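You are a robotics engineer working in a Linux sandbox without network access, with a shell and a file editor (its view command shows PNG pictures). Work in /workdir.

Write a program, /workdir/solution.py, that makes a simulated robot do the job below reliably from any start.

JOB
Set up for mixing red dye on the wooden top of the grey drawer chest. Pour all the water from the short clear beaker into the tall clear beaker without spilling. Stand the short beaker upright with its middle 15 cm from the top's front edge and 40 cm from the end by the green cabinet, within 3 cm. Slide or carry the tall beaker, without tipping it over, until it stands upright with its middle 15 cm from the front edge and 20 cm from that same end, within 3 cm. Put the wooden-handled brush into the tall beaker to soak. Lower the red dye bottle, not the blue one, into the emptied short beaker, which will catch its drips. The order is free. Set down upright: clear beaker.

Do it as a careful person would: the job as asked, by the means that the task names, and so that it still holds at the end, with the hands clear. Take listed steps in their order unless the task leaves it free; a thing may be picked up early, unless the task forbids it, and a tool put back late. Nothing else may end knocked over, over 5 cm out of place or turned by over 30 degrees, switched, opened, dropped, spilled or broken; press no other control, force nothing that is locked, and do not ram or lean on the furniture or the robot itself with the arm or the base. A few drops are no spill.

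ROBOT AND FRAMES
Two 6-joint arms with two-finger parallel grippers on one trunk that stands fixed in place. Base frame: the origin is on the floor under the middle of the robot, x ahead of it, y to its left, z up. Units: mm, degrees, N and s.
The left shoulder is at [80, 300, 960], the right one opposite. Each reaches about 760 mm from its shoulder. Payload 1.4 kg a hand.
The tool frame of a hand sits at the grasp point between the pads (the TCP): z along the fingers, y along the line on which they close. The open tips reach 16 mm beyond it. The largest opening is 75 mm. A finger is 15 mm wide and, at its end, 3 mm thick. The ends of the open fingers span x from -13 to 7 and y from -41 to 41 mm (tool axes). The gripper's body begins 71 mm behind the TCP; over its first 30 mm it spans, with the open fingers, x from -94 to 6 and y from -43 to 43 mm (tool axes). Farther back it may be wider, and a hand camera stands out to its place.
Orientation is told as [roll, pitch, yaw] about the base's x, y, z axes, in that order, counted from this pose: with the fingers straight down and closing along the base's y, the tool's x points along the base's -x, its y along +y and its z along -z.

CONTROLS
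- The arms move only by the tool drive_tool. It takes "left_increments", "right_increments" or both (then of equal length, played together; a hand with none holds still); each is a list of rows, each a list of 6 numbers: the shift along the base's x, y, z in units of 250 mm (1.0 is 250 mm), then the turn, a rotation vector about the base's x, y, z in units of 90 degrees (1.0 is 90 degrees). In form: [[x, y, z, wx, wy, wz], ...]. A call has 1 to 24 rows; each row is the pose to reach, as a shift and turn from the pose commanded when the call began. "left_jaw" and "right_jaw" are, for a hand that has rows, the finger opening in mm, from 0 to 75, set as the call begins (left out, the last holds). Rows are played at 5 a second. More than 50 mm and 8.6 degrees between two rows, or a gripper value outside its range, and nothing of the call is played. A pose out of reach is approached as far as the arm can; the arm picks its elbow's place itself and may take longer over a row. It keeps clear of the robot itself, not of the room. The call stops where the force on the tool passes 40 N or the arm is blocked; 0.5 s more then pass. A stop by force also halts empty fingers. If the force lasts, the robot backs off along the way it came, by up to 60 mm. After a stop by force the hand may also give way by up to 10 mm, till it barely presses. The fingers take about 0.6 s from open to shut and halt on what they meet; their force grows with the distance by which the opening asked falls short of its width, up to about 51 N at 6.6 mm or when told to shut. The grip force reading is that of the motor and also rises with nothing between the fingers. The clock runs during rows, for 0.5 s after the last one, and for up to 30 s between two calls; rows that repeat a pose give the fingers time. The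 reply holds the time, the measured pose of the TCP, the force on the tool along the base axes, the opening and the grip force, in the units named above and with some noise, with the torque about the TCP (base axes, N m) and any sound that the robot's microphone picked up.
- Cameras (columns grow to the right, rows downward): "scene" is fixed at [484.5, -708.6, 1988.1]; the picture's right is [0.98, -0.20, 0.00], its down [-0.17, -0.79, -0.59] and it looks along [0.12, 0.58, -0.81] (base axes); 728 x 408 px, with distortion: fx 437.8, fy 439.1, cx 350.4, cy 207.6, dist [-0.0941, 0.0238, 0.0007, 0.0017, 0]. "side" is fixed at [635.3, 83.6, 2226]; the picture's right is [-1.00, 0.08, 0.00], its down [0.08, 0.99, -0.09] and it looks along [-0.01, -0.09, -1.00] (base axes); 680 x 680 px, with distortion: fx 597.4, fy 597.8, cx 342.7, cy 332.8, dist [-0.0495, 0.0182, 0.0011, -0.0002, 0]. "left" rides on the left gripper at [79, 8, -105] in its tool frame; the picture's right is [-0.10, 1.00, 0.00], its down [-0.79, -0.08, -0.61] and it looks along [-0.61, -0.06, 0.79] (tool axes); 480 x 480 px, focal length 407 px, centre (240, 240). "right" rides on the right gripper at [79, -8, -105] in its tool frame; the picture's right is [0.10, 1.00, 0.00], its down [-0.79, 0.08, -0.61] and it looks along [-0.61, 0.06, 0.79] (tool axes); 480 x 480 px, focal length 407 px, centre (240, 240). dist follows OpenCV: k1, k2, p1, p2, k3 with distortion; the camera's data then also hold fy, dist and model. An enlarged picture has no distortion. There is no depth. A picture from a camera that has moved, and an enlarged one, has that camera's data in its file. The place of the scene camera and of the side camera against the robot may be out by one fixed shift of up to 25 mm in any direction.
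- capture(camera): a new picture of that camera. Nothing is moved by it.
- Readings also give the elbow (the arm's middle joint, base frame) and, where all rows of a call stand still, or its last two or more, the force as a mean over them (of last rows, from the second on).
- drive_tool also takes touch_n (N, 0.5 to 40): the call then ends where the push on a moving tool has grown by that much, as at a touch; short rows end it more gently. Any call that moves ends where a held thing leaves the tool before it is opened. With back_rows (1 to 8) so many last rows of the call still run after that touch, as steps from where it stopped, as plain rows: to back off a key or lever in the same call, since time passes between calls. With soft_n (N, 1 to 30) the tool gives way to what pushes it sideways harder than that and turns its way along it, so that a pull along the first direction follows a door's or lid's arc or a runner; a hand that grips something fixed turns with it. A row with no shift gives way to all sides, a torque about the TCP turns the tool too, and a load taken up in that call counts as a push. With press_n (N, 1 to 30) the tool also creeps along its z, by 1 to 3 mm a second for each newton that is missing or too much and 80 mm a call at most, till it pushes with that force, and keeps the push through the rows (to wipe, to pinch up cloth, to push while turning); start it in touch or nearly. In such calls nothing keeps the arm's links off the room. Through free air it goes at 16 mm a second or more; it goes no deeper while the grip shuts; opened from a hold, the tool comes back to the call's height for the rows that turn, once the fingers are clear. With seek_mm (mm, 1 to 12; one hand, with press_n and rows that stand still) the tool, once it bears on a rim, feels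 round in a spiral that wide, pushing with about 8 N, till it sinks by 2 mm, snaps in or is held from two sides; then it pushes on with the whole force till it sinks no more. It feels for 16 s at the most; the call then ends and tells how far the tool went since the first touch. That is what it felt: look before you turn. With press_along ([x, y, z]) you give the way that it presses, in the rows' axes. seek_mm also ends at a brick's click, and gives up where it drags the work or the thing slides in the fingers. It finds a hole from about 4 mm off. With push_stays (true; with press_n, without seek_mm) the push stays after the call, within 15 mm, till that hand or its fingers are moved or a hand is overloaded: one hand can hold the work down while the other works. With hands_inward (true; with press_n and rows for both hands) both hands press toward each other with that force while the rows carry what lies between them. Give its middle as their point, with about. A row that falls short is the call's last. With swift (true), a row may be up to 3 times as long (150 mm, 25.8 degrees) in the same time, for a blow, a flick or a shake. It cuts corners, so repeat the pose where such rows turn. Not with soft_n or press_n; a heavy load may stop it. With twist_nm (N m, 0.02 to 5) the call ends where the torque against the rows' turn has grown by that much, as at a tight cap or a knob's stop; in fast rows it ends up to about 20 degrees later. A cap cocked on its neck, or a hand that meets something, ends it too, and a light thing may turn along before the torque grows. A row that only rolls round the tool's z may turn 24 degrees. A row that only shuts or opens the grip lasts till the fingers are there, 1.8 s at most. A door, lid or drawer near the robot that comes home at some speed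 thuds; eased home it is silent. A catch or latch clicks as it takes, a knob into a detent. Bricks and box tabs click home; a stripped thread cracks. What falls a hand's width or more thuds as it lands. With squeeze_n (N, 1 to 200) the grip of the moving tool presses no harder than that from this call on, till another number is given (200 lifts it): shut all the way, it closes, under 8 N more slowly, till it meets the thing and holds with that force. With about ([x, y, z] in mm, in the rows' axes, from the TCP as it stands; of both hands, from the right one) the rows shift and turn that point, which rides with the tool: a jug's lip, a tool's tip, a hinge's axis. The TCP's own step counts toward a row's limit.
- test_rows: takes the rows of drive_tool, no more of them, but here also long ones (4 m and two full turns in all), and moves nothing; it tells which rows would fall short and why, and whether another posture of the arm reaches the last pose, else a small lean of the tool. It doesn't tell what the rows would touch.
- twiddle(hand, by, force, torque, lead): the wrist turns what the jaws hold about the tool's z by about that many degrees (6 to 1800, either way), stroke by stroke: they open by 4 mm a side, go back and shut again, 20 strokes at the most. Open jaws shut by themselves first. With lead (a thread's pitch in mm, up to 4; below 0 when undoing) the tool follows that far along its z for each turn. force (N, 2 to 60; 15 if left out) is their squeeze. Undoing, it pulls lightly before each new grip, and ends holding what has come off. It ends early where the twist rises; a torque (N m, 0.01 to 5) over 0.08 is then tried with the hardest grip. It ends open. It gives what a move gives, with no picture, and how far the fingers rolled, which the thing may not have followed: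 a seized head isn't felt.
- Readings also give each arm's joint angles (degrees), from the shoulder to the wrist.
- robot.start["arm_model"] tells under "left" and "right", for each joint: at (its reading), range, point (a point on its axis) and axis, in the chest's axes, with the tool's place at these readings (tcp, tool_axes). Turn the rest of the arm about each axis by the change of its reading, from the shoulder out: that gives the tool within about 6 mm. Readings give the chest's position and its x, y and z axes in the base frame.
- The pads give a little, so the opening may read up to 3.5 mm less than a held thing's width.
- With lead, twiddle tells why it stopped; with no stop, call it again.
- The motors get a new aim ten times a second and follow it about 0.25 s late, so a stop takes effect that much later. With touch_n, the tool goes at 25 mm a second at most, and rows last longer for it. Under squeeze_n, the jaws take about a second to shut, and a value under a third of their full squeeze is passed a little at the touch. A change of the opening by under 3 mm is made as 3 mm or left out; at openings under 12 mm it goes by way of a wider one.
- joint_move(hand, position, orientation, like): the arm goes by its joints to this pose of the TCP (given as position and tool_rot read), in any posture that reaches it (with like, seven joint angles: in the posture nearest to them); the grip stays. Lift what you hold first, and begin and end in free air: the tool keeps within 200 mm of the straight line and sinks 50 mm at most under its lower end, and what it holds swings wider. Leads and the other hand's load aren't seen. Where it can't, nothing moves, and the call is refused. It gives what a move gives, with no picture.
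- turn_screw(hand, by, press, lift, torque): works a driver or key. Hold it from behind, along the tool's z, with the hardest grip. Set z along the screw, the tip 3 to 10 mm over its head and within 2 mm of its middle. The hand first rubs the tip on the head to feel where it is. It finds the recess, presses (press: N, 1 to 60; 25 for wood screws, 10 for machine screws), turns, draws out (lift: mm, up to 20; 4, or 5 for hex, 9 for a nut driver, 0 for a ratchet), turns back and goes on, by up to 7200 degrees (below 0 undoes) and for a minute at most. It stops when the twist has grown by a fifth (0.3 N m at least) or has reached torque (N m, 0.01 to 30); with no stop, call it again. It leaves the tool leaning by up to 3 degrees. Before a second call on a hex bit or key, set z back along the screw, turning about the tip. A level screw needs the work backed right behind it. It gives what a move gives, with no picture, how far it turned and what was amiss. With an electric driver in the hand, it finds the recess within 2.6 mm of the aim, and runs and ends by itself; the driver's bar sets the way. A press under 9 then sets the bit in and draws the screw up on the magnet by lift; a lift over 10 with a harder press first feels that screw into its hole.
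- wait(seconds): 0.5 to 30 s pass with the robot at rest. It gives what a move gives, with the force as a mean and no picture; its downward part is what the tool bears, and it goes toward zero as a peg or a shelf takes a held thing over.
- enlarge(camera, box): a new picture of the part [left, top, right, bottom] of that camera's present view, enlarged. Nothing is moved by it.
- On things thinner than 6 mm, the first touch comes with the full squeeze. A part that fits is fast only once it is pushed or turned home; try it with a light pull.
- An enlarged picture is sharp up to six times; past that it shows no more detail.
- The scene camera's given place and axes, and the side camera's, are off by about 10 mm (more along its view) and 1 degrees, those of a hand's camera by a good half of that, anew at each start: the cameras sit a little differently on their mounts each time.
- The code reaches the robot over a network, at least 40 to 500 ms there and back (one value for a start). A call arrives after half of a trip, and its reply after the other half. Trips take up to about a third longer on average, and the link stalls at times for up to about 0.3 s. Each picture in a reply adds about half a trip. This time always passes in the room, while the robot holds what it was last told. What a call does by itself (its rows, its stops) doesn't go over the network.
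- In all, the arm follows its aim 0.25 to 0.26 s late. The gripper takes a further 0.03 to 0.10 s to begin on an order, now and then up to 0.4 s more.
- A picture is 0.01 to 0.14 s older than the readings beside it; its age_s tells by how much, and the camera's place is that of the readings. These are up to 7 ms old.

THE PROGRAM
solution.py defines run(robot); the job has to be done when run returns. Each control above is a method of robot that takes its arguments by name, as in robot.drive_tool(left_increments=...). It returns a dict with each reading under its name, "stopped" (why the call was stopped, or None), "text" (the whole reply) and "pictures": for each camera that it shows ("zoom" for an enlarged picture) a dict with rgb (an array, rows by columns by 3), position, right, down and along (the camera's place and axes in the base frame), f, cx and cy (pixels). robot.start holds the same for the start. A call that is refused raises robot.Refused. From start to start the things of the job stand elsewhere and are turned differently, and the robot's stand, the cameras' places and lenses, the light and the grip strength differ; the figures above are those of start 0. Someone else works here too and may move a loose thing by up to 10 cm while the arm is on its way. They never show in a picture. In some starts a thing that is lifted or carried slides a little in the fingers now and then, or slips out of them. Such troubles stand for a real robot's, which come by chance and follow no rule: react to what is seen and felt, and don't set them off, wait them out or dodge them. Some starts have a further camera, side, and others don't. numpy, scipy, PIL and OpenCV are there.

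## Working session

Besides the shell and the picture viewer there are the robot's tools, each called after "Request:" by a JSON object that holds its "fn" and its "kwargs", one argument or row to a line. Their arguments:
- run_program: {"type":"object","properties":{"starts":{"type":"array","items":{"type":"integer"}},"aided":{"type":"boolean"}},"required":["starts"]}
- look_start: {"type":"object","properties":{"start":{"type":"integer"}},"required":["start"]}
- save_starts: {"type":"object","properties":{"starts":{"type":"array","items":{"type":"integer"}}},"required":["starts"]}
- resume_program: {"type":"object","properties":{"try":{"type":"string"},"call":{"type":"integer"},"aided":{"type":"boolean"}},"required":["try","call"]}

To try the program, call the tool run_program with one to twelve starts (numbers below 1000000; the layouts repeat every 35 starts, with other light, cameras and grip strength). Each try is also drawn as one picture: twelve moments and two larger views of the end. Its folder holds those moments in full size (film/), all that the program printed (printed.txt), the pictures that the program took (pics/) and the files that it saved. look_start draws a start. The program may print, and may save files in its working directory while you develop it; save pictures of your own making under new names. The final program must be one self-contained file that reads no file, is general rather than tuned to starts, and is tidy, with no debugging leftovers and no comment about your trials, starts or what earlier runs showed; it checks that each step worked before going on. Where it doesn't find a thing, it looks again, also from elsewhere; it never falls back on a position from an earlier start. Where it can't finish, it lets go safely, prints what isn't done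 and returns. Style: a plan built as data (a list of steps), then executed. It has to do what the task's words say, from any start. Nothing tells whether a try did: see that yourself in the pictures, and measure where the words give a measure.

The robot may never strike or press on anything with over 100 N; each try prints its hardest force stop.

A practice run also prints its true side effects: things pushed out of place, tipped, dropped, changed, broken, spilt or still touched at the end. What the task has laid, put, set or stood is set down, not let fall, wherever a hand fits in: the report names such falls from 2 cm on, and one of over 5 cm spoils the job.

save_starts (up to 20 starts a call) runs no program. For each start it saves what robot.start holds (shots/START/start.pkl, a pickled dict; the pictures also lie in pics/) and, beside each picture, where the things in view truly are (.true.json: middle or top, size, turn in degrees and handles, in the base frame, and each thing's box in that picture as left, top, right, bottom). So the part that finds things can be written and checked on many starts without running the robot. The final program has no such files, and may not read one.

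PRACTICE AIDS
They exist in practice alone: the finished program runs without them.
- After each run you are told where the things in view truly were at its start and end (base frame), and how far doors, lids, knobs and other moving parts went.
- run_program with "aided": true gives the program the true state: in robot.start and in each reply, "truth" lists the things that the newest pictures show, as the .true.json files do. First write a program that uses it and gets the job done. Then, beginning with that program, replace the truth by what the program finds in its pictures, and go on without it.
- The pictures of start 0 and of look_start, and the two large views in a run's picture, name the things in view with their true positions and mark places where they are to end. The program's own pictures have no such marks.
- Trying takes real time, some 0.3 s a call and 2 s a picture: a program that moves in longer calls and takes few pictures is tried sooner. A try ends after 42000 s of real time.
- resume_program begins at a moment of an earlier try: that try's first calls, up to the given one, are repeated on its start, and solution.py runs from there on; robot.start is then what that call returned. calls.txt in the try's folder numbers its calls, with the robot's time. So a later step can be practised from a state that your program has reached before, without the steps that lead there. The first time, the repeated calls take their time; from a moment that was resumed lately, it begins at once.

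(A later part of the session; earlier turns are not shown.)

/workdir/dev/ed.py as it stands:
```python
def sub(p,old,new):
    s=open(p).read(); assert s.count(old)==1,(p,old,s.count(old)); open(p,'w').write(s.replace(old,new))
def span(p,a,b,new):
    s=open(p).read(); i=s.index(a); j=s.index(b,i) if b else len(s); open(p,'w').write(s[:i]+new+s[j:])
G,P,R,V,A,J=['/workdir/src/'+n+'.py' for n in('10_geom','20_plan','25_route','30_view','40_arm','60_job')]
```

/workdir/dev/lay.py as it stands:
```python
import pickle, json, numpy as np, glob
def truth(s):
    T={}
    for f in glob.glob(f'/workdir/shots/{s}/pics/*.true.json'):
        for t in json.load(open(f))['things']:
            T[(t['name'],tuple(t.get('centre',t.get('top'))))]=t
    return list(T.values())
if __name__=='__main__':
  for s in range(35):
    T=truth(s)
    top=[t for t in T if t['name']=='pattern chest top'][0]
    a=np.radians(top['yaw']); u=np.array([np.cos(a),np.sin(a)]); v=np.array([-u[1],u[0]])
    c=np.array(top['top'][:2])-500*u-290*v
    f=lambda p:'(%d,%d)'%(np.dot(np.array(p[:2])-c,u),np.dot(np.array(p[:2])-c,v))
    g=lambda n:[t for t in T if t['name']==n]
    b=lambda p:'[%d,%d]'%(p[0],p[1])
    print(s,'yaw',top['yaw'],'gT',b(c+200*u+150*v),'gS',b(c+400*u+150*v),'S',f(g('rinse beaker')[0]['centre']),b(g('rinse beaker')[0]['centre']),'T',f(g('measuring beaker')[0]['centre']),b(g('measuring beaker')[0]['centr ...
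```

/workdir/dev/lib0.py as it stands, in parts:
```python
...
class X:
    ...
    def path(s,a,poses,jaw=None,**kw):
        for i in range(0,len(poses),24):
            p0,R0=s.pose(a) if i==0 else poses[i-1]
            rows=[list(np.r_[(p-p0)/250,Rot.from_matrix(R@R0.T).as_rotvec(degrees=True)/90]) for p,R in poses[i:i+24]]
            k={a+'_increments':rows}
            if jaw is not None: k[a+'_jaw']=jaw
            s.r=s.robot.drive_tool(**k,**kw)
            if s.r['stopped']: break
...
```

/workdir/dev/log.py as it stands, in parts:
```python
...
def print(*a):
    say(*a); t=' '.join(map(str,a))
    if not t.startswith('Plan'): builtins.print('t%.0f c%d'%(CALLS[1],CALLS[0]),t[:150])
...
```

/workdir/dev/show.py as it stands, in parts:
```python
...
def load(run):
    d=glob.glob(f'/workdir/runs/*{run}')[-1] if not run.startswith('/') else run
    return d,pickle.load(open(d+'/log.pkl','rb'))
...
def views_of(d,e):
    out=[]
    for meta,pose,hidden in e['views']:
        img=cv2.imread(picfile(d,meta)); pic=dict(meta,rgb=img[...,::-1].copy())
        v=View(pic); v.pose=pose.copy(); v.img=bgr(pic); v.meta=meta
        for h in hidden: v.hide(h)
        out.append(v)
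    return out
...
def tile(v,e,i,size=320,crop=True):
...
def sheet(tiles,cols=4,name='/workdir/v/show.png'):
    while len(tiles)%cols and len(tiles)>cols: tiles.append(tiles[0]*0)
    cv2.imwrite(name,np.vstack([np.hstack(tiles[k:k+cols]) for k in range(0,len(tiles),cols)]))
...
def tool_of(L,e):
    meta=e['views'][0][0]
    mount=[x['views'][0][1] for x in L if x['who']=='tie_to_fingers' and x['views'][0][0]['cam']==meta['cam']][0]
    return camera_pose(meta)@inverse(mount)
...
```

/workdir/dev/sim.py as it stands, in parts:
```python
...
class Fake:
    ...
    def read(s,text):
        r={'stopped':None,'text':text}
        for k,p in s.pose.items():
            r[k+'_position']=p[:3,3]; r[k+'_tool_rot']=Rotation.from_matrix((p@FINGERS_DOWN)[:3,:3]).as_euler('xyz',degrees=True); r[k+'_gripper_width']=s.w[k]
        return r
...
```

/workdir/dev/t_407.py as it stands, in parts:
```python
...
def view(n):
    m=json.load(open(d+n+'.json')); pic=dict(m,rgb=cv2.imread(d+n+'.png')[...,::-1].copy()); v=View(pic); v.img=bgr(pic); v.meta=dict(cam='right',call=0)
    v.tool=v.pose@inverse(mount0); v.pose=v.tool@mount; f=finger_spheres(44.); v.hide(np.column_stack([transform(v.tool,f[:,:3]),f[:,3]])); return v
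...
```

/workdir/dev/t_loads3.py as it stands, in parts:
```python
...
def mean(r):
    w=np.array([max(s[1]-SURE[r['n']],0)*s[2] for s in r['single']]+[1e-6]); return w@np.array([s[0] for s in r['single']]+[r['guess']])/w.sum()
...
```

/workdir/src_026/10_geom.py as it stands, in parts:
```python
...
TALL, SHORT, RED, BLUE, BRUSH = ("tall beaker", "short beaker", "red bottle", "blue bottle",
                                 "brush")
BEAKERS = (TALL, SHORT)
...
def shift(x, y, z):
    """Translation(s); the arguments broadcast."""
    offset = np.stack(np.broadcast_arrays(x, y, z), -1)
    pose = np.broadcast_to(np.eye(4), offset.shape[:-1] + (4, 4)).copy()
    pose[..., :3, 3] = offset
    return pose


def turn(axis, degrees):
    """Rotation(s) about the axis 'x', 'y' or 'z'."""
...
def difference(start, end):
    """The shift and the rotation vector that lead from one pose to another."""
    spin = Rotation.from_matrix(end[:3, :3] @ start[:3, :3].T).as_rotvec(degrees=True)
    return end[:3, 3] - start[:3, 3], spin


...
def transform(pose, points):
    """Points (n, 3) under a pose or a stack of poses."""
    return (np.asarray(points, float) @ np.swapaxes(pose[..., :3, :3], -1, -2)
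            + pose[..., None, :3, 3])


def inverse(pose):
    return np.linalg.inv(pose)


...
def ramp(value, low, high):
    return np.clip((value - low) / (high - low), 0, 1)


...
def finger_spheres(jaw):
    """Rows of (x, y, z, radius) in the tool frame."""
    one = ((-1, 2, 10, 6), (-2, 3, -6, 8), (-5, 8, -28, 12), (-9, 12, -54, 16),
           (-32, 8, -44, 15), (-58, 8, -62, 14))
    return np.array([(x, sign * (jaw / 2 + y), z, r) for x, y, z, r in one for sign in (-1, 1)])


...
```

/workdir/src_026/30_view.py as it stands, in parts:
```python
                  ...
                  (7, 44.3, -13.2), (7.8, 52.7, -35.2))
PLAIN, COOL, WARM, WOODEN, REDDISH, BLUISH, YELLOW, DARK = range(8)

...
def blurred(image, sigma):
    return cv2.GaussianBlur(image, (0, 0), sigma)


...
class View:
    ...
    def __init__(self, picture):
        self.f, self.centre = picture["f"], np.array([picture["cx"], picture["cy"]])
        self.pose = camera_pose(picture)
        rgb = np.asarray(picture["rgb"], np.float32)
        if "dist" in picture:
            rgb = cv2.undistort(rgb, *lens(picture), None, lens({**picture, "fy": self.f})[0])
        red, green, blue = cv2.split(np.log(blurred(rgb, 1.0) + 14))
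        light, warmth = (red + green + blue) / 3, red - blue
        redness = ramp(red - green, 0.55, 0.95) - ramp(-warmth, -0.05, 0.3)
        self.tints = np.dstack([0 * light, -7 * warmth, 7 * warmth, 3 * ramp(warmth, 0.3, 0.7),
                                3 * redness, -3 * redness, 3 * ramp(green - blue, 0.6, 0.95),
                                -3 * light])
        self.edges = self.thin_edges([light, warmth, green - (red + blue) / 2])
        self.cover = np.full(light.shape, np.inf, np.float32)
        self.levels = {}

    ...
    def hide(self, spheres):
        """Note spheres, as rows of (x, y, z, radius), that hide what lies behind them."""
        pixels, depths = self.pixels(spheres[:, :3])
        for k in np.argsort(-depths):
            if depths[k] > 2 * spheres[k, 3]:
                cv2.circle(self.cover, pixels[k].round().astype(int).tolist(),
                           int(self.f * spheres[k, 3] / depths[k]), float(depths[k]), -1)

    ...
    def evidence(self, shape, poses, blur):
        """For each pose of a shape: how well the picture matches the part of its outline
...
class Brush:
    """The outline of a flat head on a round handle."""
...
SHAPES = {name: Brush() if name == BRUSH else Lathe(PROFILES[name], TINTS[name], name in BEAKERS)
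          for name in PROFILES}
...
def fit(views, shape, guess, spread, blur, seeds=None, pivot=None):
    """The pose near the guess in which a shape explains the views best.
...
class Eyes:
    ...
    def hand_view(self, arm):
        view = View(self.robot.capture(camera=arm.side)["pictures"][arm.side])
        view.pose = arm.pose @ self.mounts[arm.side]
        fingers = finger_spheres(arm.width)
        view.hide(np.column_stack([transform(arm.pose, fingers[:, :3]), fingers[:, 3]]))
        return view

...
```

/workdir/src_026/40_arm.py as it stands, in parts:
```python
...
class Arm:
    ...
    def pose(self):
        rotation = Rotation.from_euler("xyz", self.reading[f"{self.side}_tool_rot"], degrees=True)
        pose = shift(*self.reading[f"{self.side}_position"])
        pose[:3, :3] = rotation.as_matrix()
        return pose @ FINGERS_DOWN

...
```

```bash
cd /workdir && cat dev/log.py; ls dev; cat dev/t_near.py; cat dev/scan.py; cat dev/show.py
```

```text
# ---- development logging
import pickle, sys, traceback
LOG=[]; CALLS=[0,0.0]; NO_SIDE=False
import builtins
_F=[]
def say(*a):
    if not _F: _F.append(open('log.txt','w'))
    builtins.print(*a,file=_F[0],flush=True)
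def print(*a):
    say(*a); t=' '.join(map(str,a))
    if not t.startswith('Plan'): builtins.print('t%.0f c%d'%(CALLS[1],CALLS[0]),t[:150])
class _Proxy:
    def __init__(s,robot):
        s._r=robot; s.start=dict(robot.start); s.Refused=robot.Refused
        if NO_SIDE: s.start['pictures']={k:v for k,v in robot.start['pictures'].items() if k!='side'}
    def __getattr__(s,n):
        def call(**k):
            r=getattr(s._r,n)(**k); CALLS[0]+=1; CALLS[1]=r.get('clock',CALLS[1])
            for p in r.get('pictures',{}).values(): p['call']=CALLS[0]; p['cam']=k.get('camera'); p['truth']=r.get('truth')
            extra=[l for l in r['text'].split('\n') if not l.startswith(('left_','right_','chest','clock','left joints','right joints'))]
            if n=='drive_tool' and (r['stopped'] or extra): say('   !!',CALLS,r['stopped'],extra)
            return r
        return call
_vi=View.__init__
def _init(s,p): _vi(s,p); s.meta={k:v for k,v in p.items() if k!='rgb'}; s.hidden=[]
View.__init__=_init
_vh=View.hide
def _hide(s,sp): _vh(s,sp); s.hidden.append(sp)
View.hide=_hide
_fit=fit
def fit(views,shape,guess,spread,blur,seeds=None,pivot=None):
    r=_fit(views,shape,guess,spread,blur,seeds,pivot); f=sys._getframe(1); who=f.f_code.co_name
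    while who in('fit_sparingly','revisit','stayed'): f=f.f_back; who=f.f_code.co_name
    if who=='plainness': return r
    if who=='search' and f.f_back.f_code.co_name=='plainness': return r
    name=([n for n,s in SHAPES.items() if s is shape] or ['top' if shape is SLAB else 'handle' if shape is HANDLE else 'neck' if shape is NECK else 'fingers'])[0]
    LOG.append(dict(who=who,name=name,views=[(v.meta,v.pose.copy(),list(v.hidden)) for v in views],guess=guess,spread=spread,blur=blur,pivot=pivot,pose=r.pose,match=r.match,share=r.in_sight,t=CALLS[1],top=JOB[0].scene.top if JOB and JOB[0].scene else None))
    d=np.concatenate(difference(guess,r.pose)); d[:3]=transform(r.pose,[shape.middle])[0]-transform(guess,[shape.middle])[0]
    if who in('search','confirm','locate','tie_together'): say('      %d %s %s %.2f/%.2f d%.0f'%(len(LOG)-1,who,name[:5],r.match,r.in_sight,np.hypot(*d[:2])))
    else: say('    %d %s %s m %.2f/%.2f'%(len(LOG)-1,who,name,r.match,r.in_sight),d.round(1).tolist())
    return r
JOB=[]
def _wrap(cls,n,tell):
    old=getattr(cls,n)
    def new(s,*a,**k):
        r=old(s,*a,**k); tell(s,r,*a); return r
    setattr(cls,n,new)
def _arm(tag): return lambda s,r,*a: say('  %s %s t%.0f c%d'%(tag,s.side,CALLS[1],CALLS[0]),s.pose[:3,3].round().astype(int).tolist(),'err',np.concatenate(difference(s.aim,s.pose)).round().astype(int).tolist(),'lead',s.lead.round().astype(int).tolist(),'w',s.width)
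for _n in ('settle','set_jaw'): _wrap(Arm,_n,_arm(_n))
_wrap(Arm,'sink',lambda s,r,h:_arm('sink %.0f->%.0f'%(h,r))(s,r))
_wrap(Job,'check_load',lambda s,r,a:say('  load: lean %.1f level %.1f'%(lean(a.pose@a.load[1]),s.scene.top[2,3]-920)))
_wrap(Job,'__init__',lambda s,r,*a:JOB.append(s))
_rw=required_way
def required_way(sc,st,sides):
    r=_rw(sc,st,sides); say('== %s: %s pitch %.0f cost %.0f'%(st,r.side,lean(r.grip@FINGERS_DOWN),r.cost)); return r
_wrap(Job,'realign',lambda s,r,o:say('  realign',np.round(o,1)))
_wrap(Job,'check_hold',lambda s,r,a:say('  hold: lean %.1f w %.1f tcp in thing'%(lean(a.pose@a.load[1]),a.width),inverse(a.load[1])[:3,3].round(1),'err',np.concatenate(difference(a.aim,a.pose)).round().astype(int).tolist()))
_run=run
def run(robot):
    try: _run(_Proxy(robot))
    except Exception: traceback.print_exc(file=sys.stdout)
    finally: pickle.dump(LOG,open('log.pkl','wb'))
    sc=JOB[0].scene
    if sc.top is not None: print('END',{n[:5]:(inverse(sc.top)@p)[:2,3].round().tolist() for n,p in sc.things.items()},CALLS)
base.py
bottle_fit.py
dbg.py
e1.py
e2.py
e3.py
e4.py
ed.py
exp_depth.py
f1.py
f2.py
feas.py
final_022.py
hist.py
kin0.py
lay.py
lib0.py
log.py
minp.py
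mk.sh
mont.py
ov.py
pics.py
pinch.py
place.py
sags.py
scan.py
scenes.pkl
sheet.py
show.py
sim.py
simall.sh
slips.py
t_407.py
t_agree.py
t_b88.py
t_big.py
t_brush.py
t_fing.py
t_hang.py
t_hang2.py
t_hold.py
t_lift.py
t_loads.py
t_loads2.py
t_loads3.py
t_mask.py
t_moved.py
t_moves.py
t_near.py
t_neck.py
t_off.py
t_pairs.py
t_pairs2.py
t_pairs3.py
t_pic.py
t_rest.py
t_scenes.py
t_soak.py
t_steep.py
t_stray.py
t_sure.py
t_things.py
t_top.py
t_top2.py
t_wet.py
t_wide.py
widths.py
from show import *
import collections
R=collections.defaultdict(list)
for d in sorted(glob.glob('/workdir/runs/01[89]*')+glob.glob('/workdir/runs/02[013-9]*')):
    if not os.path.exists(d+'/log.pkl'): continue
    _,L=load(d); by={}
    for i,e in enumerate(L):
        if e['who'] in('look','sight'): by.setdefault(e['views'][0][0]['call'],[]).append(e)
    for c,es in by.items():
        e=max(es,key=lambda e:e['match']-.12*(e is not es[0])); hover=es[0]['spread'][0]<6
        k=BRUSH_GRIP if e['name']==BRUSH else HEIGHT[e['name']]
        dd=np.linalg.norm(transform(e['pose'],[(0,0,k)])-transform(e['guess'],[(0,0,k)]))
        R[e['name'],hover].append((round(float(e['match']),2),int(dd),d[-12:].replace('_start',':').strip('/')))
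for k,v in sorted(R.items()):
    print(k,len(v),'low',*['%.2f/%d@%s'%x for x in sorted(v)[:7]],'\n      far',*['%.2f/%d@%s'%x for x in sorted(v,key=lambda x:-x[1])[:6]])
import re,glob,sys,numpy as np
for f in sorted(sum((glob.glob('/workdir/runs/%s*/log.txt'%a) for a in sys.argv[1:]),[])):
    out=[]; grp=[]; step=''
    for l in list(open(f))+['']:
        m=re.match(r'    (\d+) (check_hold|find_load|sight) (.*?) m ([-\d.]+)/([\d.]+) (\[.*\])',l)
        if m and (not grp or m[2]==grp[0][1]): grp.append((int(m[1]),m[2],m[3][:5],float(m[4]),float(m[5]),eval(m[6]))); continue
        if grp:
            best=grp[0]
            for g in grp[1:]:
                if g[3]>best[3]+(.12 if g[1]!='find_load' else 0): best=g
            if best[3]<(.56 if best[1]!='find_load' else .40) or np.linalg.norm(best[5][3:])>11 or np.linalg.norm(best[5][:3])>33: out.append('#%d %s %s %.2f %s'%(*best[:4],np.round(best[5]).astype(int).tolist()))
        grp=[]
        if l.startswith('== '):
            step=l.strip()
            if int(step.split()[-1])>60: out.append(step[3:])
        if m:=re.match(r'  (settle|set_jaw) (\w+) t\d+ (c\d+) (\[.*?\]) err (\[.*?\]) lead (\[.*?\])',l):
            if m[1]=='settle' and (np.linalg.norm(eval(m[5])[:3])>10 or np.linalg.norm(eval(m[6])[:3])>60): out.append('%s err %s lead %s'%(m[3],m[5],m[6]))
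        if m:=re.match(r'  sink (\d+)->(-?\d+) \w+ t\d+ (c\d+)',l):
            if not -22<int(m[2])<12: out.append(m[0].strip())
        if m:=re.match(r'  hold: lean ([\d.]+) w ([\d.]+)',l):
            if float(m[2])<4.2: out.append(m[0].strip())
        if l.startswith(('Setback','The ')) or '!!' in l and 'left the tool' not in l: out.append(l.strip()[:110])
    print(f.split('/')[3],' | '.join(out))
from base import *
import os
def load(run):
    d=glob.glob(f'/workdir/runs/*{run}')[-1] if not run.startswith('/') else run
    return d,pickle.load(open(d+'/log.pkl','rb'))
def picfile(d,meta):
    calls=[l.split() for l in open(d+'/calls.txt') if l[0].isdigit()]
    k=sum(1 for l in calls[:meta['call']] if l[3] in('capture','enlarge'))
    return [f for f in sorted(glob.glob(d+'/pics/*.png')) if '/000_' not in f][k-1]
def views_of(d,e):
    out=[]
    for meta,pose,hidden in e['views']:
        img=cv2.imread(picfile(d,meta)); pic=dict(meta,rgb=img[...,::-1].copy())
        v=View(pic); v.pose=pose.copy(); v.img=bgr(pic); v.meta=meta
        for h in hidden: v.hide(h)
        out.append(v)
    return out
def shape_of(e): return SHAPES.get(e['name']) or {'top':SLAB,'handle':HANDLE,'neck':NECK,'fingers':FINGERS}[e['name']]
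def tile(v,e,i,size=320,crop=True):
    sh=shape_of(e); img=v.img
    H,W=img.shape[:2]; x0,y0,w=0,0,max(H,W)
    if crop and v.meta['cam'] in('scene','side') and e['name']!='top':
        p,dep=v.pixels(transform(e['pose'],[sh.middle])); w=int(300*v.f/dep[0]); x0,y0=int(p[0,0]-w/2),int(p[0,1]-w/2)
    s=size/w
    out=cv2.warpAffine(img,np.array([[s,0,-x0*s+s/2-.5],[0,s,-y0*s+s/2-.5]]),(size,size),flags=cv2.INTER_AREA if s<1 else cv2.INTER_CUBIC)
    c=v.centre; v.centre=c-(x0,y0)
    if e['who']!='search': draw(out,v,sh,e['guess'],(255,0,255),s)
    draw(out,v,sh,e['pose'],(0,255,0),s); v.centre=c
    cv2.putText(out,'%d %s %s %.2f c%d'%(i,e['who'],e['name'][:5],e['match'],v.meta['call']),(2,12),0,.42,(0,255,255),1)
    return out
def sheet(tiles,cols=4,name='/workdir/v/show.png'):
    while len(tiles)%cols and len(tiles)>cols: tiles.append(tiles[0]*0)
    cv2.imwrite(name,np.vstack([np.hstack(tiles[k:k+cols]) for k in range(0,len(tiles),cols)]))
if __name__=='__main__':
    size=int(os.environ.get('SZ',320)); tiles=[]
    for a in sys.argv[1:]:
        if '_' in a: d,L=load(a); continue
        e=L[int(a)]
        tiles+=[tile(v,e,int(a),size,not os.environ.get('FULL')) for v in views_of(d,e)]
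    sheet(tiles,max(1,1300//size))
def tool_of(L,e):
    meta=e['views'][0][0]
    mount=[x['views'][0][1] for x in L if x['who']=='tie_to_fingers' and x['views'][0][0]['cam']==meta['cam']][0]
    return camera_pose(meta)@inverse(mount)
def true_of(e,key):
    r=[t for m,_,_ in e['views'] for t in (m['truth'] or []) if key in t['name']]
    return r[0] if r else None
OLD_HAND=np.array([(x, y, -90) for x in (-14, -44, -74) for y in (-27, 0, 27)]+[(-44, 0, -125), (-44, 0, -166)],float)
def arms_of(hidden):
    "tool poses and jaws from logged mask spheres (runs up to 020)"
    out=[]
    for side,sp in zip(('left','right'),np.split(hidden[0],2)):
        P=sp[:11,:3]; R,_=Rotation.align_vectors(P-P.mean(0),OLD_HAND-OLD_HAND.mean(0)); T=np.eye(4); T[:3,:3]=R.as_matrix(); T[:3,3]=P.mean(0)-R.apply(OLD_HAND.mean(0))
        out.append((side,T,np.linalg.norm(sp[15,:3]-sp[16,:3])-4))
    return out
```

```bash
cd /workdir/dev && export OMP_NUM_THREADS=1 OPENBLAS_NUM_THREADS=1 && cat base.py && grep -n "sight\|Setback" ../runs/027_start563/log.txt | head -40
```

```text
from scipy import ndimage, optimize
import sys,glob,json,pickle,time
sys.path.insert(0,'/workdir/dev')
from lay import truth
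exec(''.join(open(f).read() for f in sorted(glob.glob('/workdir/src/[0-9]*.py'))))
standing=lambda x,y:shift(x,y,920.)
def scene_from_truth(T,blue=None):
    top=[t for t in T if t['name']=='pattern chest top'][0]
    TOP=shift(*top['top'])@turn('z',top['yaw'])@shift(-530.,-320.,0.)
    g=lambda n:[t for t in T if t['name']==n]
    th={TALL:standing(*g('measuring beaker')[0]['centre'][:2]),SHORT:standing(*g('rinse beaker')[0]['centre'][:2])}
    d=g('dye bottle'); th[RED]=standing(*d[0]['centre'][:2])
    if len(d)>1: th[BLUE]=standing(*d[1]['centre'][:2])
    elif blue is not None: th[BLUE]=standing(*blue)
    b=g('cement brush')[0]; a=np.radians(b['yaw'])
    th[BRUSH]=lying(BRUSH,b['centre'][0]+94*np.cos(a),b['centre'][1]+94*np.sin(a),b['yaw']+180)
    return Scene(TOP,th)
def start(s): return pickle.load(open(f'/workdir/shots/{s}/start.pkl','rb'))
def draw(img,view,shape,pose,col=(0,255,0),s=1):
    eye=transform(inverse(pose),[view.pose[:3,3]])
    m,r,i,shown,tint=shape.outline(eye)
    a=view.pixels(transform(pose[None],m-r*.3))[0][0]; b=view.pixels(transform(pose[None],m+r*.3))[0][0]
    shown=np.broadcast_to(shown,(1,len(a)))[0]
    for p,q,k in zip(a,b,shown):
        if k and np.abs(p).max()<5000: cv2.line(img,tuple(((p+.5)*s*16-8).astype(int).tolist()),tuple(((q+.5)*s*16-8).astype(int).tolist()),col,1,cv2.LINE_AA,4)
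def bgr(pic):
    rgb=pic['rgb']
    if 'dist' in pic:
        K=lambda fy:np.array([[pic['f'],0,pic['cx']],[0,fy,pic['cy']],[0,0,1]])
        rgb=cv2.undistort(rgb,K(pic['fy']),np.array(pic['dist']),None,K(pic['f']))
    return np.ascontiguousarray(rgb[...,::-1])
23:    19 sight tall beaker m 0.62/0.51 [-6.2, -6.1, -8.6, -0.5, 2.6, 0.0]
24:    20 sight tall beaker m 0.59/0.51 [-0.5, -9.7, -10.4, -0.7, 1.8, 0.0]
28:    21 sight tall beaker m 0.41/0.26 [3.2, 0.8, -6.4, -0.1, -0.5, -0.0]
29:    22 sight tall beaker m 0.41/0.26 [3.7, 0.7, -6.5, -0.0, -0.5, -0.0]
30:Setback: the hand's camera does not see the tall beaker where it stood
55:    43 sight tall beaker m 0.60/0.49 [0.6, -3.9, -9.5, -1.5, 2.3, 0.0]
56:    44 sight tall beaker m 0.61/0.49 [0.8, -3.9, -9.7, -1.1, 2.1, -0.0]
60:    45 sight tall beaker m 0.37/0.24 [-0.9, -1.4, -4.5, -0.6, -0.5, 0.0]
61:    46 sight tall beaker m 0.38/0.22 [-6.5, -1.4, -3.5, -0.3, -0.3, -0.0]
62:Setback: the hand's camera does not see the tall beaker where it stood
87:    67 sight tall beaker m 0.59/0.48 [2.6, 1.5, -8.7, -1.2, 1.6, 0.0]
88:    68 sight tall beaker m 0.59/0.48 [3.4, 1.5, -8.8, -1.3, 1.5, -0.0]
92:    69 sight tall beaker m 0.44/0.25 [-2.6, -5.1, -8.5, 0.3, 0.0, 0.0]
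93:    70 sight tall beaker m 0.44/0.25 [-2.5, -5.5, -8.4, 0.0, -0.0, 0.0]
94:Setback: the hand's camera does not see the tall beaker where it stood
119:    91 sight tall beaker m 0.38/0.46 [0.9, -1.0, -9.0, -1.5, 1.2, -0.0]
120:    92 sight tall beaker m 0.38/0.46 [2.4, -0.5, -9.2, -1.1, 1.1, -0.0]
121:Setback: the hand's camera does not see the tall beaker where it stood
147:    114 sight tall beaker m 0.49/0.46 [-11.3, -9.4, -8.1, -0.4, 2.1, -0.0]
148:    115 sight tall beaker m 0.47/0.46 [-11.1, -10.1, -8.5, -1.2, 1.9, -0.0]
152:    116 sight tall beaker m 0.51/0.27 [-0.8, -5.0, -5.6, -0.6, 0.1, 0.0]
153:    117 sight tall beaker m 0.51/0.27 [0.5, -6.1, -6.0, -0.5, 0.1, 0.0]
207:    151 sight short beaker m 0.69/0.62 [0.4, 2.3, -10.0, -1.1, 1.8, 0.0]
208:    152 sight short beaker m 0.68/0.62 [0.8, 1.9, -10.0, -1.3, 2.0, 0.0]
212:    153 sight short beaker m 0.53/0.45 [-5.6, -3.9, -3.9, -0.3, 0.3, -0.0]
213:    154 sight short beaker m 0.54/0.45 [-5.0, -3.9, -4.1, -0.5, 0.3, -0.0]
315:    219 sight tall beaker m 0.76/0.57 [-0.0, -5.4, -7.2, 1.2, -0.8, 0.0]
319:    220 sight tall beaker m 0.75/0.31 [6.0, 2.8, -3.2, -0.0, -0.1, -0.0]
376:    259 sight red bottle m 0.92/0.63 [-1.0, 1.6, -6.4, 0.9, -0.3, 0.0]
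380:    260 sight red bottle m 0.91/0.59 [5.4, -2.5, 3.4, 1.2, -0.2, 0.0]
432:    291 sight brush m 0.80/0.83 [-12.6, -2.2, -3.8, -1.0, 1.1, 7.3]
436:    292 sight brush m 0.89/0.09 [5.2, 1.2, -1.8, -0.3, -0.5, -2.6]
```

```bash
cd /workdir/dev && export OMP_NUM_THREADS=1 OPENBLAS_NUM_THREADS=1 && python3 show.py 027_start563 21 45 91 153
```

```text
(no output)
```

View /workdir/v/show.png

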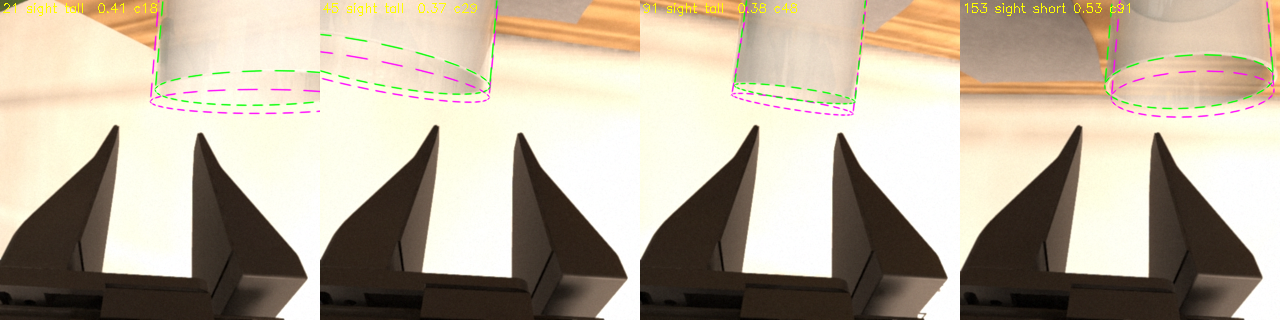

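```bash
cd /workdir/dev && export OMP_NUM_THREADS=1 OPENBLAS_NUM_THREADS=1 && cat > t_glare.py <<'E'
from show import *
rows=[]
for d in sorted(glob.glob('/workdir/runs/02[5-7]*')):
    if not os.path.exists(d+'/log.pkl'): continue
    _,L=load(d); by={}
    for i,e in enumerate(L):
        if e['who'] in('sight','check_hold') and e['name'] in BEAKERS: by.setdefault(e['views'][0][0]['call'],[]).append((i,e))
    for c,es in by.items():
        i,e=max(es,key=lambda x:x[1]['match'])
        v=views_of(d,e)[0]; g=blurred(v.img.astype(np.float32),1.0)
        if (g[...,2]>250).mean()<0.01: continue
        out=[v.evidence(SHAPES[e['name']],e['pose'][None],1.5)[0][0]]
        base=v.tints.copy()
        for ch,lo,hi,k in((1,240,252,1.5),(1,232,252,1.5),(1,225,252,2),(2,248,254,1.5)):
            v.tints=base.copy(); v.tints[...,COOL]-=k*ramp(g[...,ch],lo,hi); v.levels={}
            out.append(v.evidence(SHAPES[e['name']],e['pose'][None],1.5)[0][0])
        rows.append((d[-12:],i,e['who'],*out))
A=np.array([r[3:] for r in rows]); print(len(A)); print(np.percentile(A,[0,2,5,25,50],axis=0).round(2)); print(np.percentile(A[:,1:]-A[:,:1],[0,2,10,50,90,100],axis=0).round(2))
for r in sorted(rows,key=lambda r:r[3])[:14]: print(r[:3],np.round(r[3:],2))
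E
python3 t_glare.py
```

```text
375
[[0.38 0.48 0.49 0.48 0.47]
 [0.51 0.54 0.56 0.55 0.57]
 [0.57 0.58 0.59 0.61 0.61]
 [0.66 0.67 0.67 0.67 0.69]
 [0.71 0.72 0.72 0.73 0.74]]
[[-0.14 -0.11 -0.13 -0.09]
 [-0.06 -0.05 -0.07 -0.02]
 [-0.   -0.   -0.01  0.  ]
 [ 0.    0.    0.    0.  ]
 [ 0.05  0.06  0.08  0.09]
 [ 0.33  0.32  0.35  0.24]]
('027_start563', 46, 'sight') [0.38 0.71 0.7  0.73 0.61]
('027_start563', 92, 'sight') [0.38 0.66 0.65 0.69 0.6 ]
('027_start563', 22, 'sight') [0.41 0.55 0.53 0.54 0.47]
('027_start563', 70, 'sight') [0.44 0.67 0.67 0.68 0.63]
('027_start563', 121, 'check_hold') [0.49 0.48 0.49 0.48 0.53]
('027_start563', 114, 'sight') [0.49 0.57 0.58 0.58 0.62]
('027_start582', 86, 'check_hold') [0.5  0.5  0.51 0.54 0.57]
('027_start563', 117, 'sight') [0.51 0.58 0.62 0.65 0.67]
('027_start582', 90, 'check_hold') [0.52 0.53 0.59 0.63 0.64]
('027_start582', 87, 'check_hold') [0.52 0.52 0.56 0.61 0.65]
('027_start579', 115, 'check_hold') [0.52 0.52 0.54 0.55 0.56]
('027_start579', 94, 'check_hold') [0.54 0.54 0.54 0.54 0.54]
('025_start517', 29, 'sight') [0.54 0.54 0.6  0.69 0.77]
('027_start563', 154, 'sight') [0.54 0.65 0.67 0.72 0.73]
```

```bash
cd /workdir/dev && export OMP_NUM_THREADS=1 OPENBLAS_NUM_THREADS=1 && python3 - <<'E'
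s=open('t_glare.py').read()
s=s.replace("((1,240,252,1.5),(1,232,252,1.5),(1,225,252,2),(2,248,254,1.5))","((1,240,254,1),(1,245,254,1),(0,245,254,1),(1,245,254,1.3))").replace("k*ramp(g[...,ch],lo,hi)","k*ramp(g[...,ch:],lo,hi).sum(-1)")
open('t_glare.py','w').write(s)
E
python3 t_glare.py
```

```text
375
[[0.38 0.49 0.49 0.49 0.46]
 [0.51 0.56 0.57 0.56 0.56]
 [0.57 0.61 0.61 0.6  0.61]
 [0.66 0.69 0.68 0.68 0.68]
 [0.71 0.74 0.74 0.74 0.74]]
[[-0.11 -0.12 -0.15 -0.14]
 [-0.05 -0.04 -0.08 -0.06]
 [ 0.   -0.   -0.   -0.  ]
 [ 0.02  0.01  0.01  0.01]
 [ 0.09  0.09  0.09  0.1 ]
 [ 0.34  0.35  0.35  0.39]]
('027_start563', 46, 'sight') [0.38 0.71 0.73 0.73 0.77]
('027_start563', 92, 'sight') [0.38 0.68 0.68 0.68 0.72]
('027_start563', 22, 'sight') [0.41 0.56 0.58 0.58 0.61]
('027_start563', 70, 'sight') [0.44 0.67 0.64 0.64 0.66]
('027_start563', 121, 'check_hold') [0.49 0.49 0.49 0.49 0.46]
('027_start563', 114, 'sight') [0.49 0.61 0.61 0.61 0.63]
('027_start582', 86, 'check_hold') [0.5  0.57 0.56 0.56 0.57]
('027_start563', 117, 'sight') [0.51 0.65 0.63 0.63 0.65]
('027_start582', 90, 'check_hold') [0.52 0.63 0.62 0.62 0.64]
('027_start582', 87, 'check_hold') [0.52 0.63 0.62 0.62 0.64]
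('027_start579', 115, 'check_hold') [0.52 0.56 0.56 0.56 0.56]
('027_start579', 94, 'check_hold') [0.54 0.54 0.54 0.54 0.54]
('025_start517', 29, 'sight') [0.54 0.73 0.73 0.73 0.76]
('027_start563', 154, 'sight') [0.54 0.72 0.72 0.72 0.75]
```

```bash
cd /workdir/dev && export OMP_NUM_THREADS=1 OPENBLAS_NUM_THREADS=1 && cat > t_glare2.py <<'E'
from show import *
rows=[]
for d in sorted(glob.glob('/workdir/runs/02[013-7]*')):
    if not os.path.exists(d+'/log.pkl'): continue
    _,L=load(d); n=0
    for i,e in enumerate(L):
        if e['who'] in('find_load','locate') and e['name'] in (*BEAKERS,BRUSH) and i%3==0 or e['who']=='sight' and e['name']==BRUSH:
          for v in views_of(d,e):
            g=blurred(v.img.astype(np.float32),1.0)
            if (g[...,2]>248).mean()<0.002: continue
            out=[v.evidence(SHAPES[e['name']],e['pose'][None],1.5)[0][0]]
            v.tints[...,COOL]-=ramp(g[...,1:],245,254).sum(-1); v.levels={}
            out.append(v.evidence(SHAPES[e['name']],e['pose'][None],1.5)[0][0])
            rows.append((d[-12:],i,e['who'],e['name'],*out))
A=np.array([r[4:] for r in rows]); print(len(A)); print(np.percentile(A[:,1]-A[:,0],[0,2,10,50,90,100],axis=0).round(2))
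for r in sorted(rows,key=lambda r:r[5]-r[4])[:8]: print(r[:4],np.round(r[4:],2))
E
timeout 570 python3 t_glare2.py
```

```text
230
[-0.09 -0.   -0.    0.    0.    0.16]
('020_start128', 120, 'find_load', 'short beaker') [0.81 0.72]
('020_start111', 66, 'find_load', 'short beaker') [0.74 0.7 ]
('020_start138', 66, 'find_load', 'short beaker') [0.68 0.68]
('020_start137', 66, 'find_load', 'short beaker') [0.62 0.62]
('026_start530', 26, 'sight', 'brush') [0.82 0.82]
('027_start587', 166, 'sight', 'brush') [0.72 0.72]
('027_start582', 215, 'sight', 'brush') [0.72 0.72]
('026_start539', 135, 'sight', 'brush') [0.79 0.79]
```

```bash
cd /workdir/dev && export OMP_NUM_THREADS=1 OPENBLAS_NUM_THREADS=1 && python3 - <<'E'
from ed import *
sub(V,'''        red, green, blue = cv2.split(np.log(blurred(rgb, 1.0) + 14))
        light, warmth = (red + green + blue) / 3, red - blue
        redness = ramp(red - green, 0.55, 0.95) - ramp(-warmth, -0.05, 0.3)
        self.tints = np.dstack([0 * light, -7 * warmth, 7 * warmth, 3 * ramp(warmth, 0.3, 0.7),
                                3 * redness, -3 * redness, 3 * ramp(green - blue, 0.6, 0.95),
                                -3 * light])
''','''        rgb = blurred(rgb, 1.0)
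        red, green, blue = cv2.split(np.log(rgb + 14))
        light, warmth = (red + green + blue) / 3, red - blue
        glare = ramp(rgb[..., :2], 245, 254).sum(-1)  # bleaches what is warm
        redness = ramp(red - green, 0.55, 0.95) - ramp(-warmth, -0.05, 0.3)
        self.tints = np.dstack([0 * light, -7 * warmth - glare, 7 * warmth,
                                3 * ramp(warmth, 0.3, 0.7), 3 * redness, -3 * redness,
                                3 * ramp(green - blue, 0.6, 0.95), -3 * light])
''')
E
grep -n "brush\|Setback" ../runs/027_start569/log.txt | head -20; python3 show.py 027_start569 20 21
```

```text
12:      8 search brush 0.67/1.00 d486
17:      13 tie_together brush 0.67/1.00 d0
18:Plan: set the brush aside; stand the tall beaker at its place; pour the water and stand the short beaker at its place; put the red bottle into the short beaker; put the brush into the tall beaker
19:== set the brush aside: left pitch 90 cost 15
24:      18 confirm brush 0.64/1.00 d0
25:    19 sight brush m 0.78/0.77 [7.0, 27.5, -2.0, -1.8, 2.7, 1.6]
27:== set the brush aside: left pitch 105 cost 15
29:    20 sight brush m 0.44/1.00 [5.0, -0.3, 0.8, 0.4, -0.1, -0.0]
30:    21 sight brush m 0.41/1.00 [5.0, -2.8, 0.1, 1.2, 0.2, 0.2]
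31:Setback: the hand's camera does not see the brush where it stood
41:      26 locate brush 0.65/1.00 d1
47:      31 locate brush 0.66/1.00 d1
52:      36 tie_together brush 0.66/1.00 d0
53:Plan: set the brush aside; stand the tall beaker at its place; pour the water and stand the short beaker at its place; put the red bottle into the short beaker; put the brush into the tall beaker
54:== set the brush aside: left pitch 105 cost 17
59:      41 confirm brush 0.65/1.00 d1
60:    42 sight brush m 0.85/0.82 [2.5, -2.3, 0.2, -0.8, 0.2, 1.8]
62:== set the brush aside: left pitch 105 cost 15
64:    43 sight brush m 0.78/0.23 [3.2, -2.0, 0.8, 0.3, 0.1, -0.7]
71:    44 find_load brush m 0.86/0.93 [1.9, -3.3, 5.2, 0.0, 6.1, -0.8]
```

View /workdir/v/show.png

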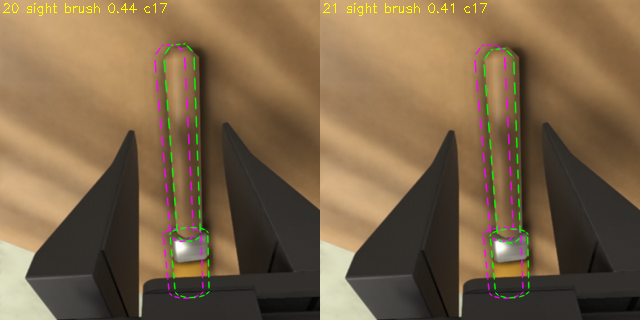

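```bash
cd /workdir/dev && export OMP_NUM_THREADS=1 OPENBLAS_NUM_THREADS=1 && cat > t_body.py <<'E'
from show import *
d,L=load('027_start569'); e=L[20]; v=views_of(d,e)[0]; T=tool_of(L,e)
print(v.evidence(SHAPES[BRUSH],e['pose'][None],1.5))
body=np.array([(1,y,-74,8) for y in range(-42,43,7)],float)
v.hide(np.column_stack([transform(T,body[:,:3]),body[:,3]]))
print(v.evidence(SHAPES[BRUSH],e['pose'][None],1.5))
r=fit([v],SHAPES[BRUSH],e['guess'],e['spread'],e['blur']); print(r.match,r.in_sight,difference(e['pose'],r.pose))
tiles=[]
for run,i in(('027_start569',20),('027_start563',21),('027_start563',153),('026_start530',26)):
    d,L=load(run); e=L[i]; v=views_of(d,e)[0]; T=tool_of(L,e)
    v.hide(np.column_stack([transform(T,body[:,:3]),body[:,3]]))
    img=v.img.copy(); m=np.isfinite(v.cover); img[m]=img[m]*0.6+np.array([100,0,0]); tiles.append(cv2.resize(img,(320,320)))
sheet(tiles)
E
python3 t_body.py
```

```text
(array([0.43954917]), array([1.]))
(array([0.46869146]), array([0.96175197]))
0.43746182453991167 0.9615794524724831 (array([ 0.0846803 , -2.2016958 , -1.51363251]), array([ 0.3779446 , -0.19909209,  0.09099002]))
```

View /workdir/v/show.png

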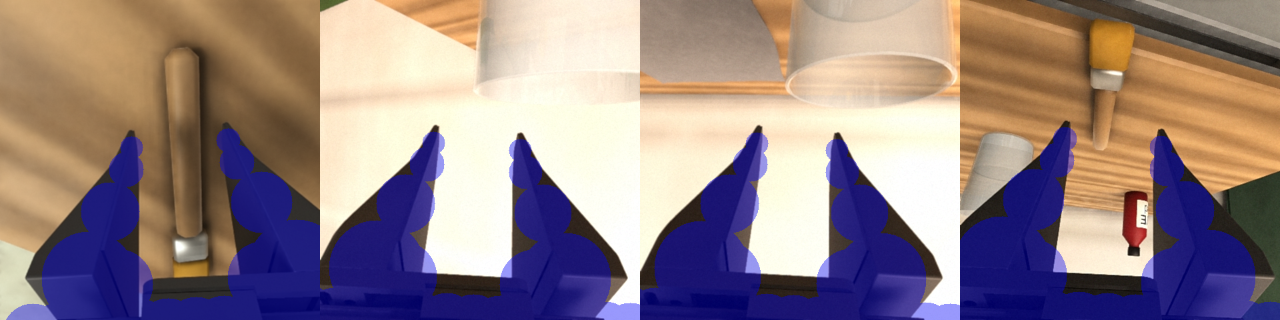

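```bash
cd /workdir/dev && export OMP_NUM_THREADS=1 OPENBLAS_NUM_THREADS=1 && sed -i 's/(1,y,-74,8) for y in range(-42,43,7)/(0,y,-68,8) for y in range(-35,36,7)/' t_body.py && python3 t_body.py && python3 - <<'E'
from show import *
d,L=load('027_start569'); e=L[20]; v=views_of(d,e)[0]; T=tool_of(L,e)
body=np.array([(0,y,-68,8) for y in range(-35,36,7)],float)
v.hide(np.column_stack([transform(T,body[:,:3]),body[:,3]]))
print(e['spread'])
for sp in ((4,4,4,1.1,1.1,3.4),(7,7,7,2,2,6),(12,12,8,3,3,6)):
    r=fit([v],SHAPES[BRUSH],e['guess'],sp,2.5+sp[0]/4); print(r.match,r.in_sight,difference(e['guess'],r.pose))
E
```

```text
(array([0.43954917]), array([1.]))
(array([0.57709619]), array([0.77078803]))
0.5516608214943024 0.7703295328798875 (array([ 0.23450937, -1.83120286, -1.16962029]), array([ 0.27103339, -0.38732064,  0.17051021]))
[4.         4.         4.         1.13333333 1.13333333 3.4       ]
0.5621559184320231 0.7703363272976472 (array([ 5.12329033, -2.01350732, -1.28686422]), array([1.25860135, 0.33098592, 0.14410687]))
0.560242210018499 0.7712847447140089 (array([4.49513513, 2.42711193, 2.99341488]), array([-0.05180829,  0.34823183, -0.12583653]))
0.592914954019575 0.7695048830259591 (array([ 5.14290666, -0.33144476, -0.92982513]), array([3.23846091, 1.68053347, 0.34002887]))
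```

View /workdir/v/show.png

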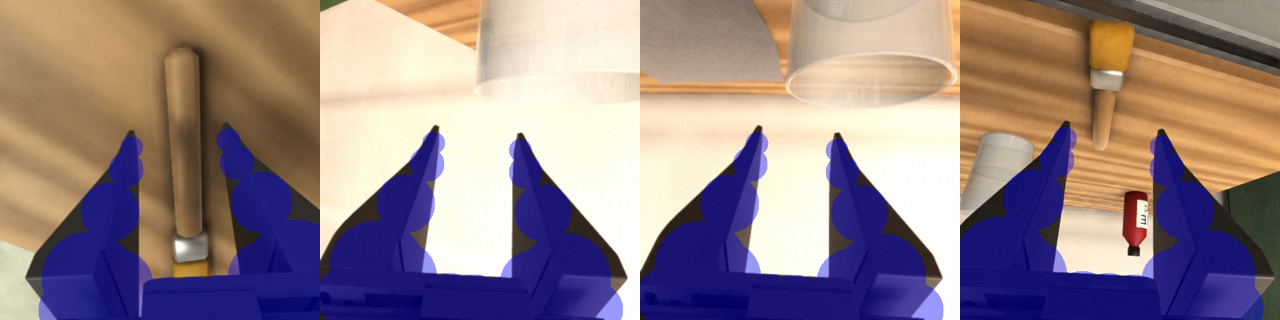

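```bash
cd /workdir/dev && export OMP_NUM_THREADS=1 OPENBLAS_NUM_THREADS=1 && python3 - <<'E'
from ed import *
sub(V,'''        fingers = finger_spheres(arm.width)
        view.hide(np.column_stack([transform(arm.pose, fingers[:, :3]), fingers[:, 3]]))
''','''        hand = np.concatenate([finger_spheres(arm.width), PALM_SPHERES])
        view.hide(np.column_stack([transform(arm.pose, hand[:, :3]), hand[:, 3]]))
''')
sub(V,'''PLAIN, COOL, WARM,''','''PALM_SPHERES = np.array([(0, y, -68, 8) for y in range(-35, 36, 7)])
PLAIN, COOL, WARM,''')
E
grep -n "brush\|Setback\|set_jaw\|realign" ../runs/027_start567/log.txt | sed -n '/put the brush into the tall beaker: /,$p' | cut -c1-170 | head -70
```

```text
287:== put the brush into the tall beaker: left pitch 105 cost 29
290:      179 confirm brush 0.52/1.00 d2
291:    180 sight brush m 0.77/1.00 [2.2, -9.5, 3.7, 0.6, 0.3, -0.6]
292:  realign [ 1.5 -9.6  3. ]
293:== put the brush into the tall beaker: left pitch 100 cost 17
295:    181 sight brush m 0.97/0.09 [9.6, 1.7, -1.1, 0.5, 0.1, 1.0]
297:  set_jaw left t365 c200 [479, -72, 937] err [6, -2, 1, 0, 0, 0] lead [0, 0, 0, 0, 0, 0] w 0.0
298:Setback: the fingers missed the brush
299:  set_jaw left t368 c201 [493, -71, 948] err [20, -2, 13, -1, -4, 1] lead [0, 0, 0, 0, 0, 0] w 39.7
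308:      188 locate brush 0.49/0.81 d2
309:  realign [-0. -0. -3.]
316:      195 locate brush 0.49/0.81 d1
321:      200 tie_together brush 0.50/1.00 d2
322:Plan: put the brush into the tall beaker
323:== put the brush into the tall beaker: left pitch 110 cost 40
326:      203 confirm brush 0.47/1.00 d2
327:    204 sight brush m 0.79/0.98 [20.9, 5.6, 5.4, -0.1, 0.6, 14.0]
328:  realign [37.9  9.1  5.4]
329:== put the brush into the tall beaker: left pitch 110 cost 34
331:    205 sight brush m 0.90/0.09 [11.5, -0.0, -5.2, 0.3, 0.5, 2.8]
332:Setback: the left hand does not get to its aim
333:  set_jaw left t406 c219 [511, -66, 949] err [-8, -2, 16, 0, 0, 0] lead [1, 1, 0, 0, -1, 1] w 43.9
342:      212 locate brush 0.43/0.81 d2
343:  realign [-0.  -0.  -5.4]
350:      219 locate brush 0.50/0.81 d0
355:      224 tie_together brush 0.51/1.00 d2
356:Not done: put the brush into the tall beaker
357:END {'tall ': [200.0, 153.0], 'short': [403.0, 148.0], 'red b': [403.0, 148.0], 'blue ': [145.0, 434.0], 'brush': [309.0, 54.0]} [226, 419.1]
```

```bash
cd /workdir/dev && export OMP_NUM_THREADS=1 OPENBLAS_NUM_THREADS=1 && python3 show.py 027_start567 179 180 181 188 204 205 219
```

```text
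(no output)
```

View /workdir/v/show.png

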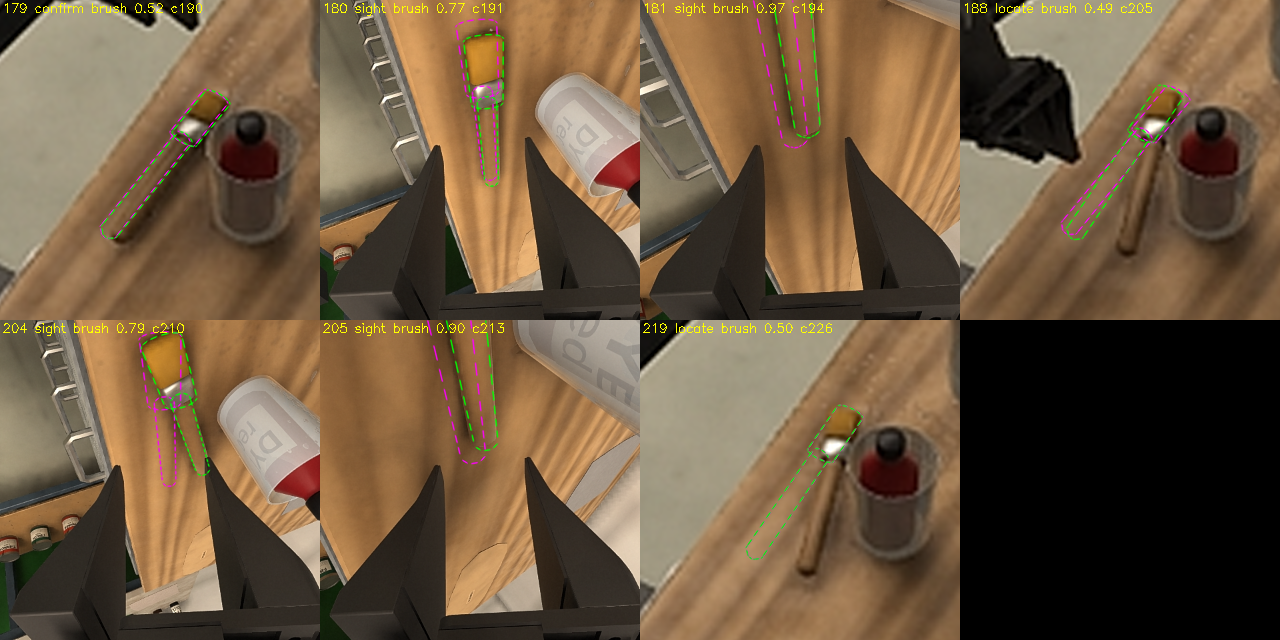

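```bash
cd /workdir/dev && export OMP_NUM_THREADS=1 OPENBLAS_NUM_THREADS=1 && cat > t_yaw.py <<'E'
from show import *
d,L=load('027_start567'); e=L[219]; v=views_of(d,e)[0]
tiles=[]
for a in (0,14,17,20):
    head=shift(*transform(e['pose'],[(0,0,30)])[0]); g=head@turn('z',a)@inverse(head)@e['pose']
    r=fit([v],SHAPES[BRUSH],g,(3,3,0,0,0,.5),2.0)
    print(a,round(r.match,2),[np.round(v.evidence(p,r.pose[None],1.5)[0],2) for p in Brush.parts],[np.round(v.evidence(p,r.pose[None],3)[0],2) for p in Brush.parts])
    tiles.append(tile(v,dict(e,pose=r.pose,guess=r.pose),a))
ed=np.linalg.norm(v.edges,axis=2); v.img=cv2.cvtColor((ed*255).astype(np.uint8),cv2.COLOR_GRAY2BGR); tiles[0]=tile(v,dict(e,pose=r.pose,guess=r.pose),a)
sheet(tiles); print(v.f, v.img.shape)
E
python3 t_yaw.py
```

```text
0 0.51 [array([0.56]), array([0.36])] [array([0.56]), array([0.36])]
14 0.49 [array([0.59]), array([0.19])] [array([0.59]), array([0.19])]
17 0.49 [array([0.57]), array([0.24])] [array([0.57]), array([0.24])]
20 0.44 [array([0.54]), array([0.12])] [array([0.54]), array([0.12])]
377.4 (409, 728, 3)
```

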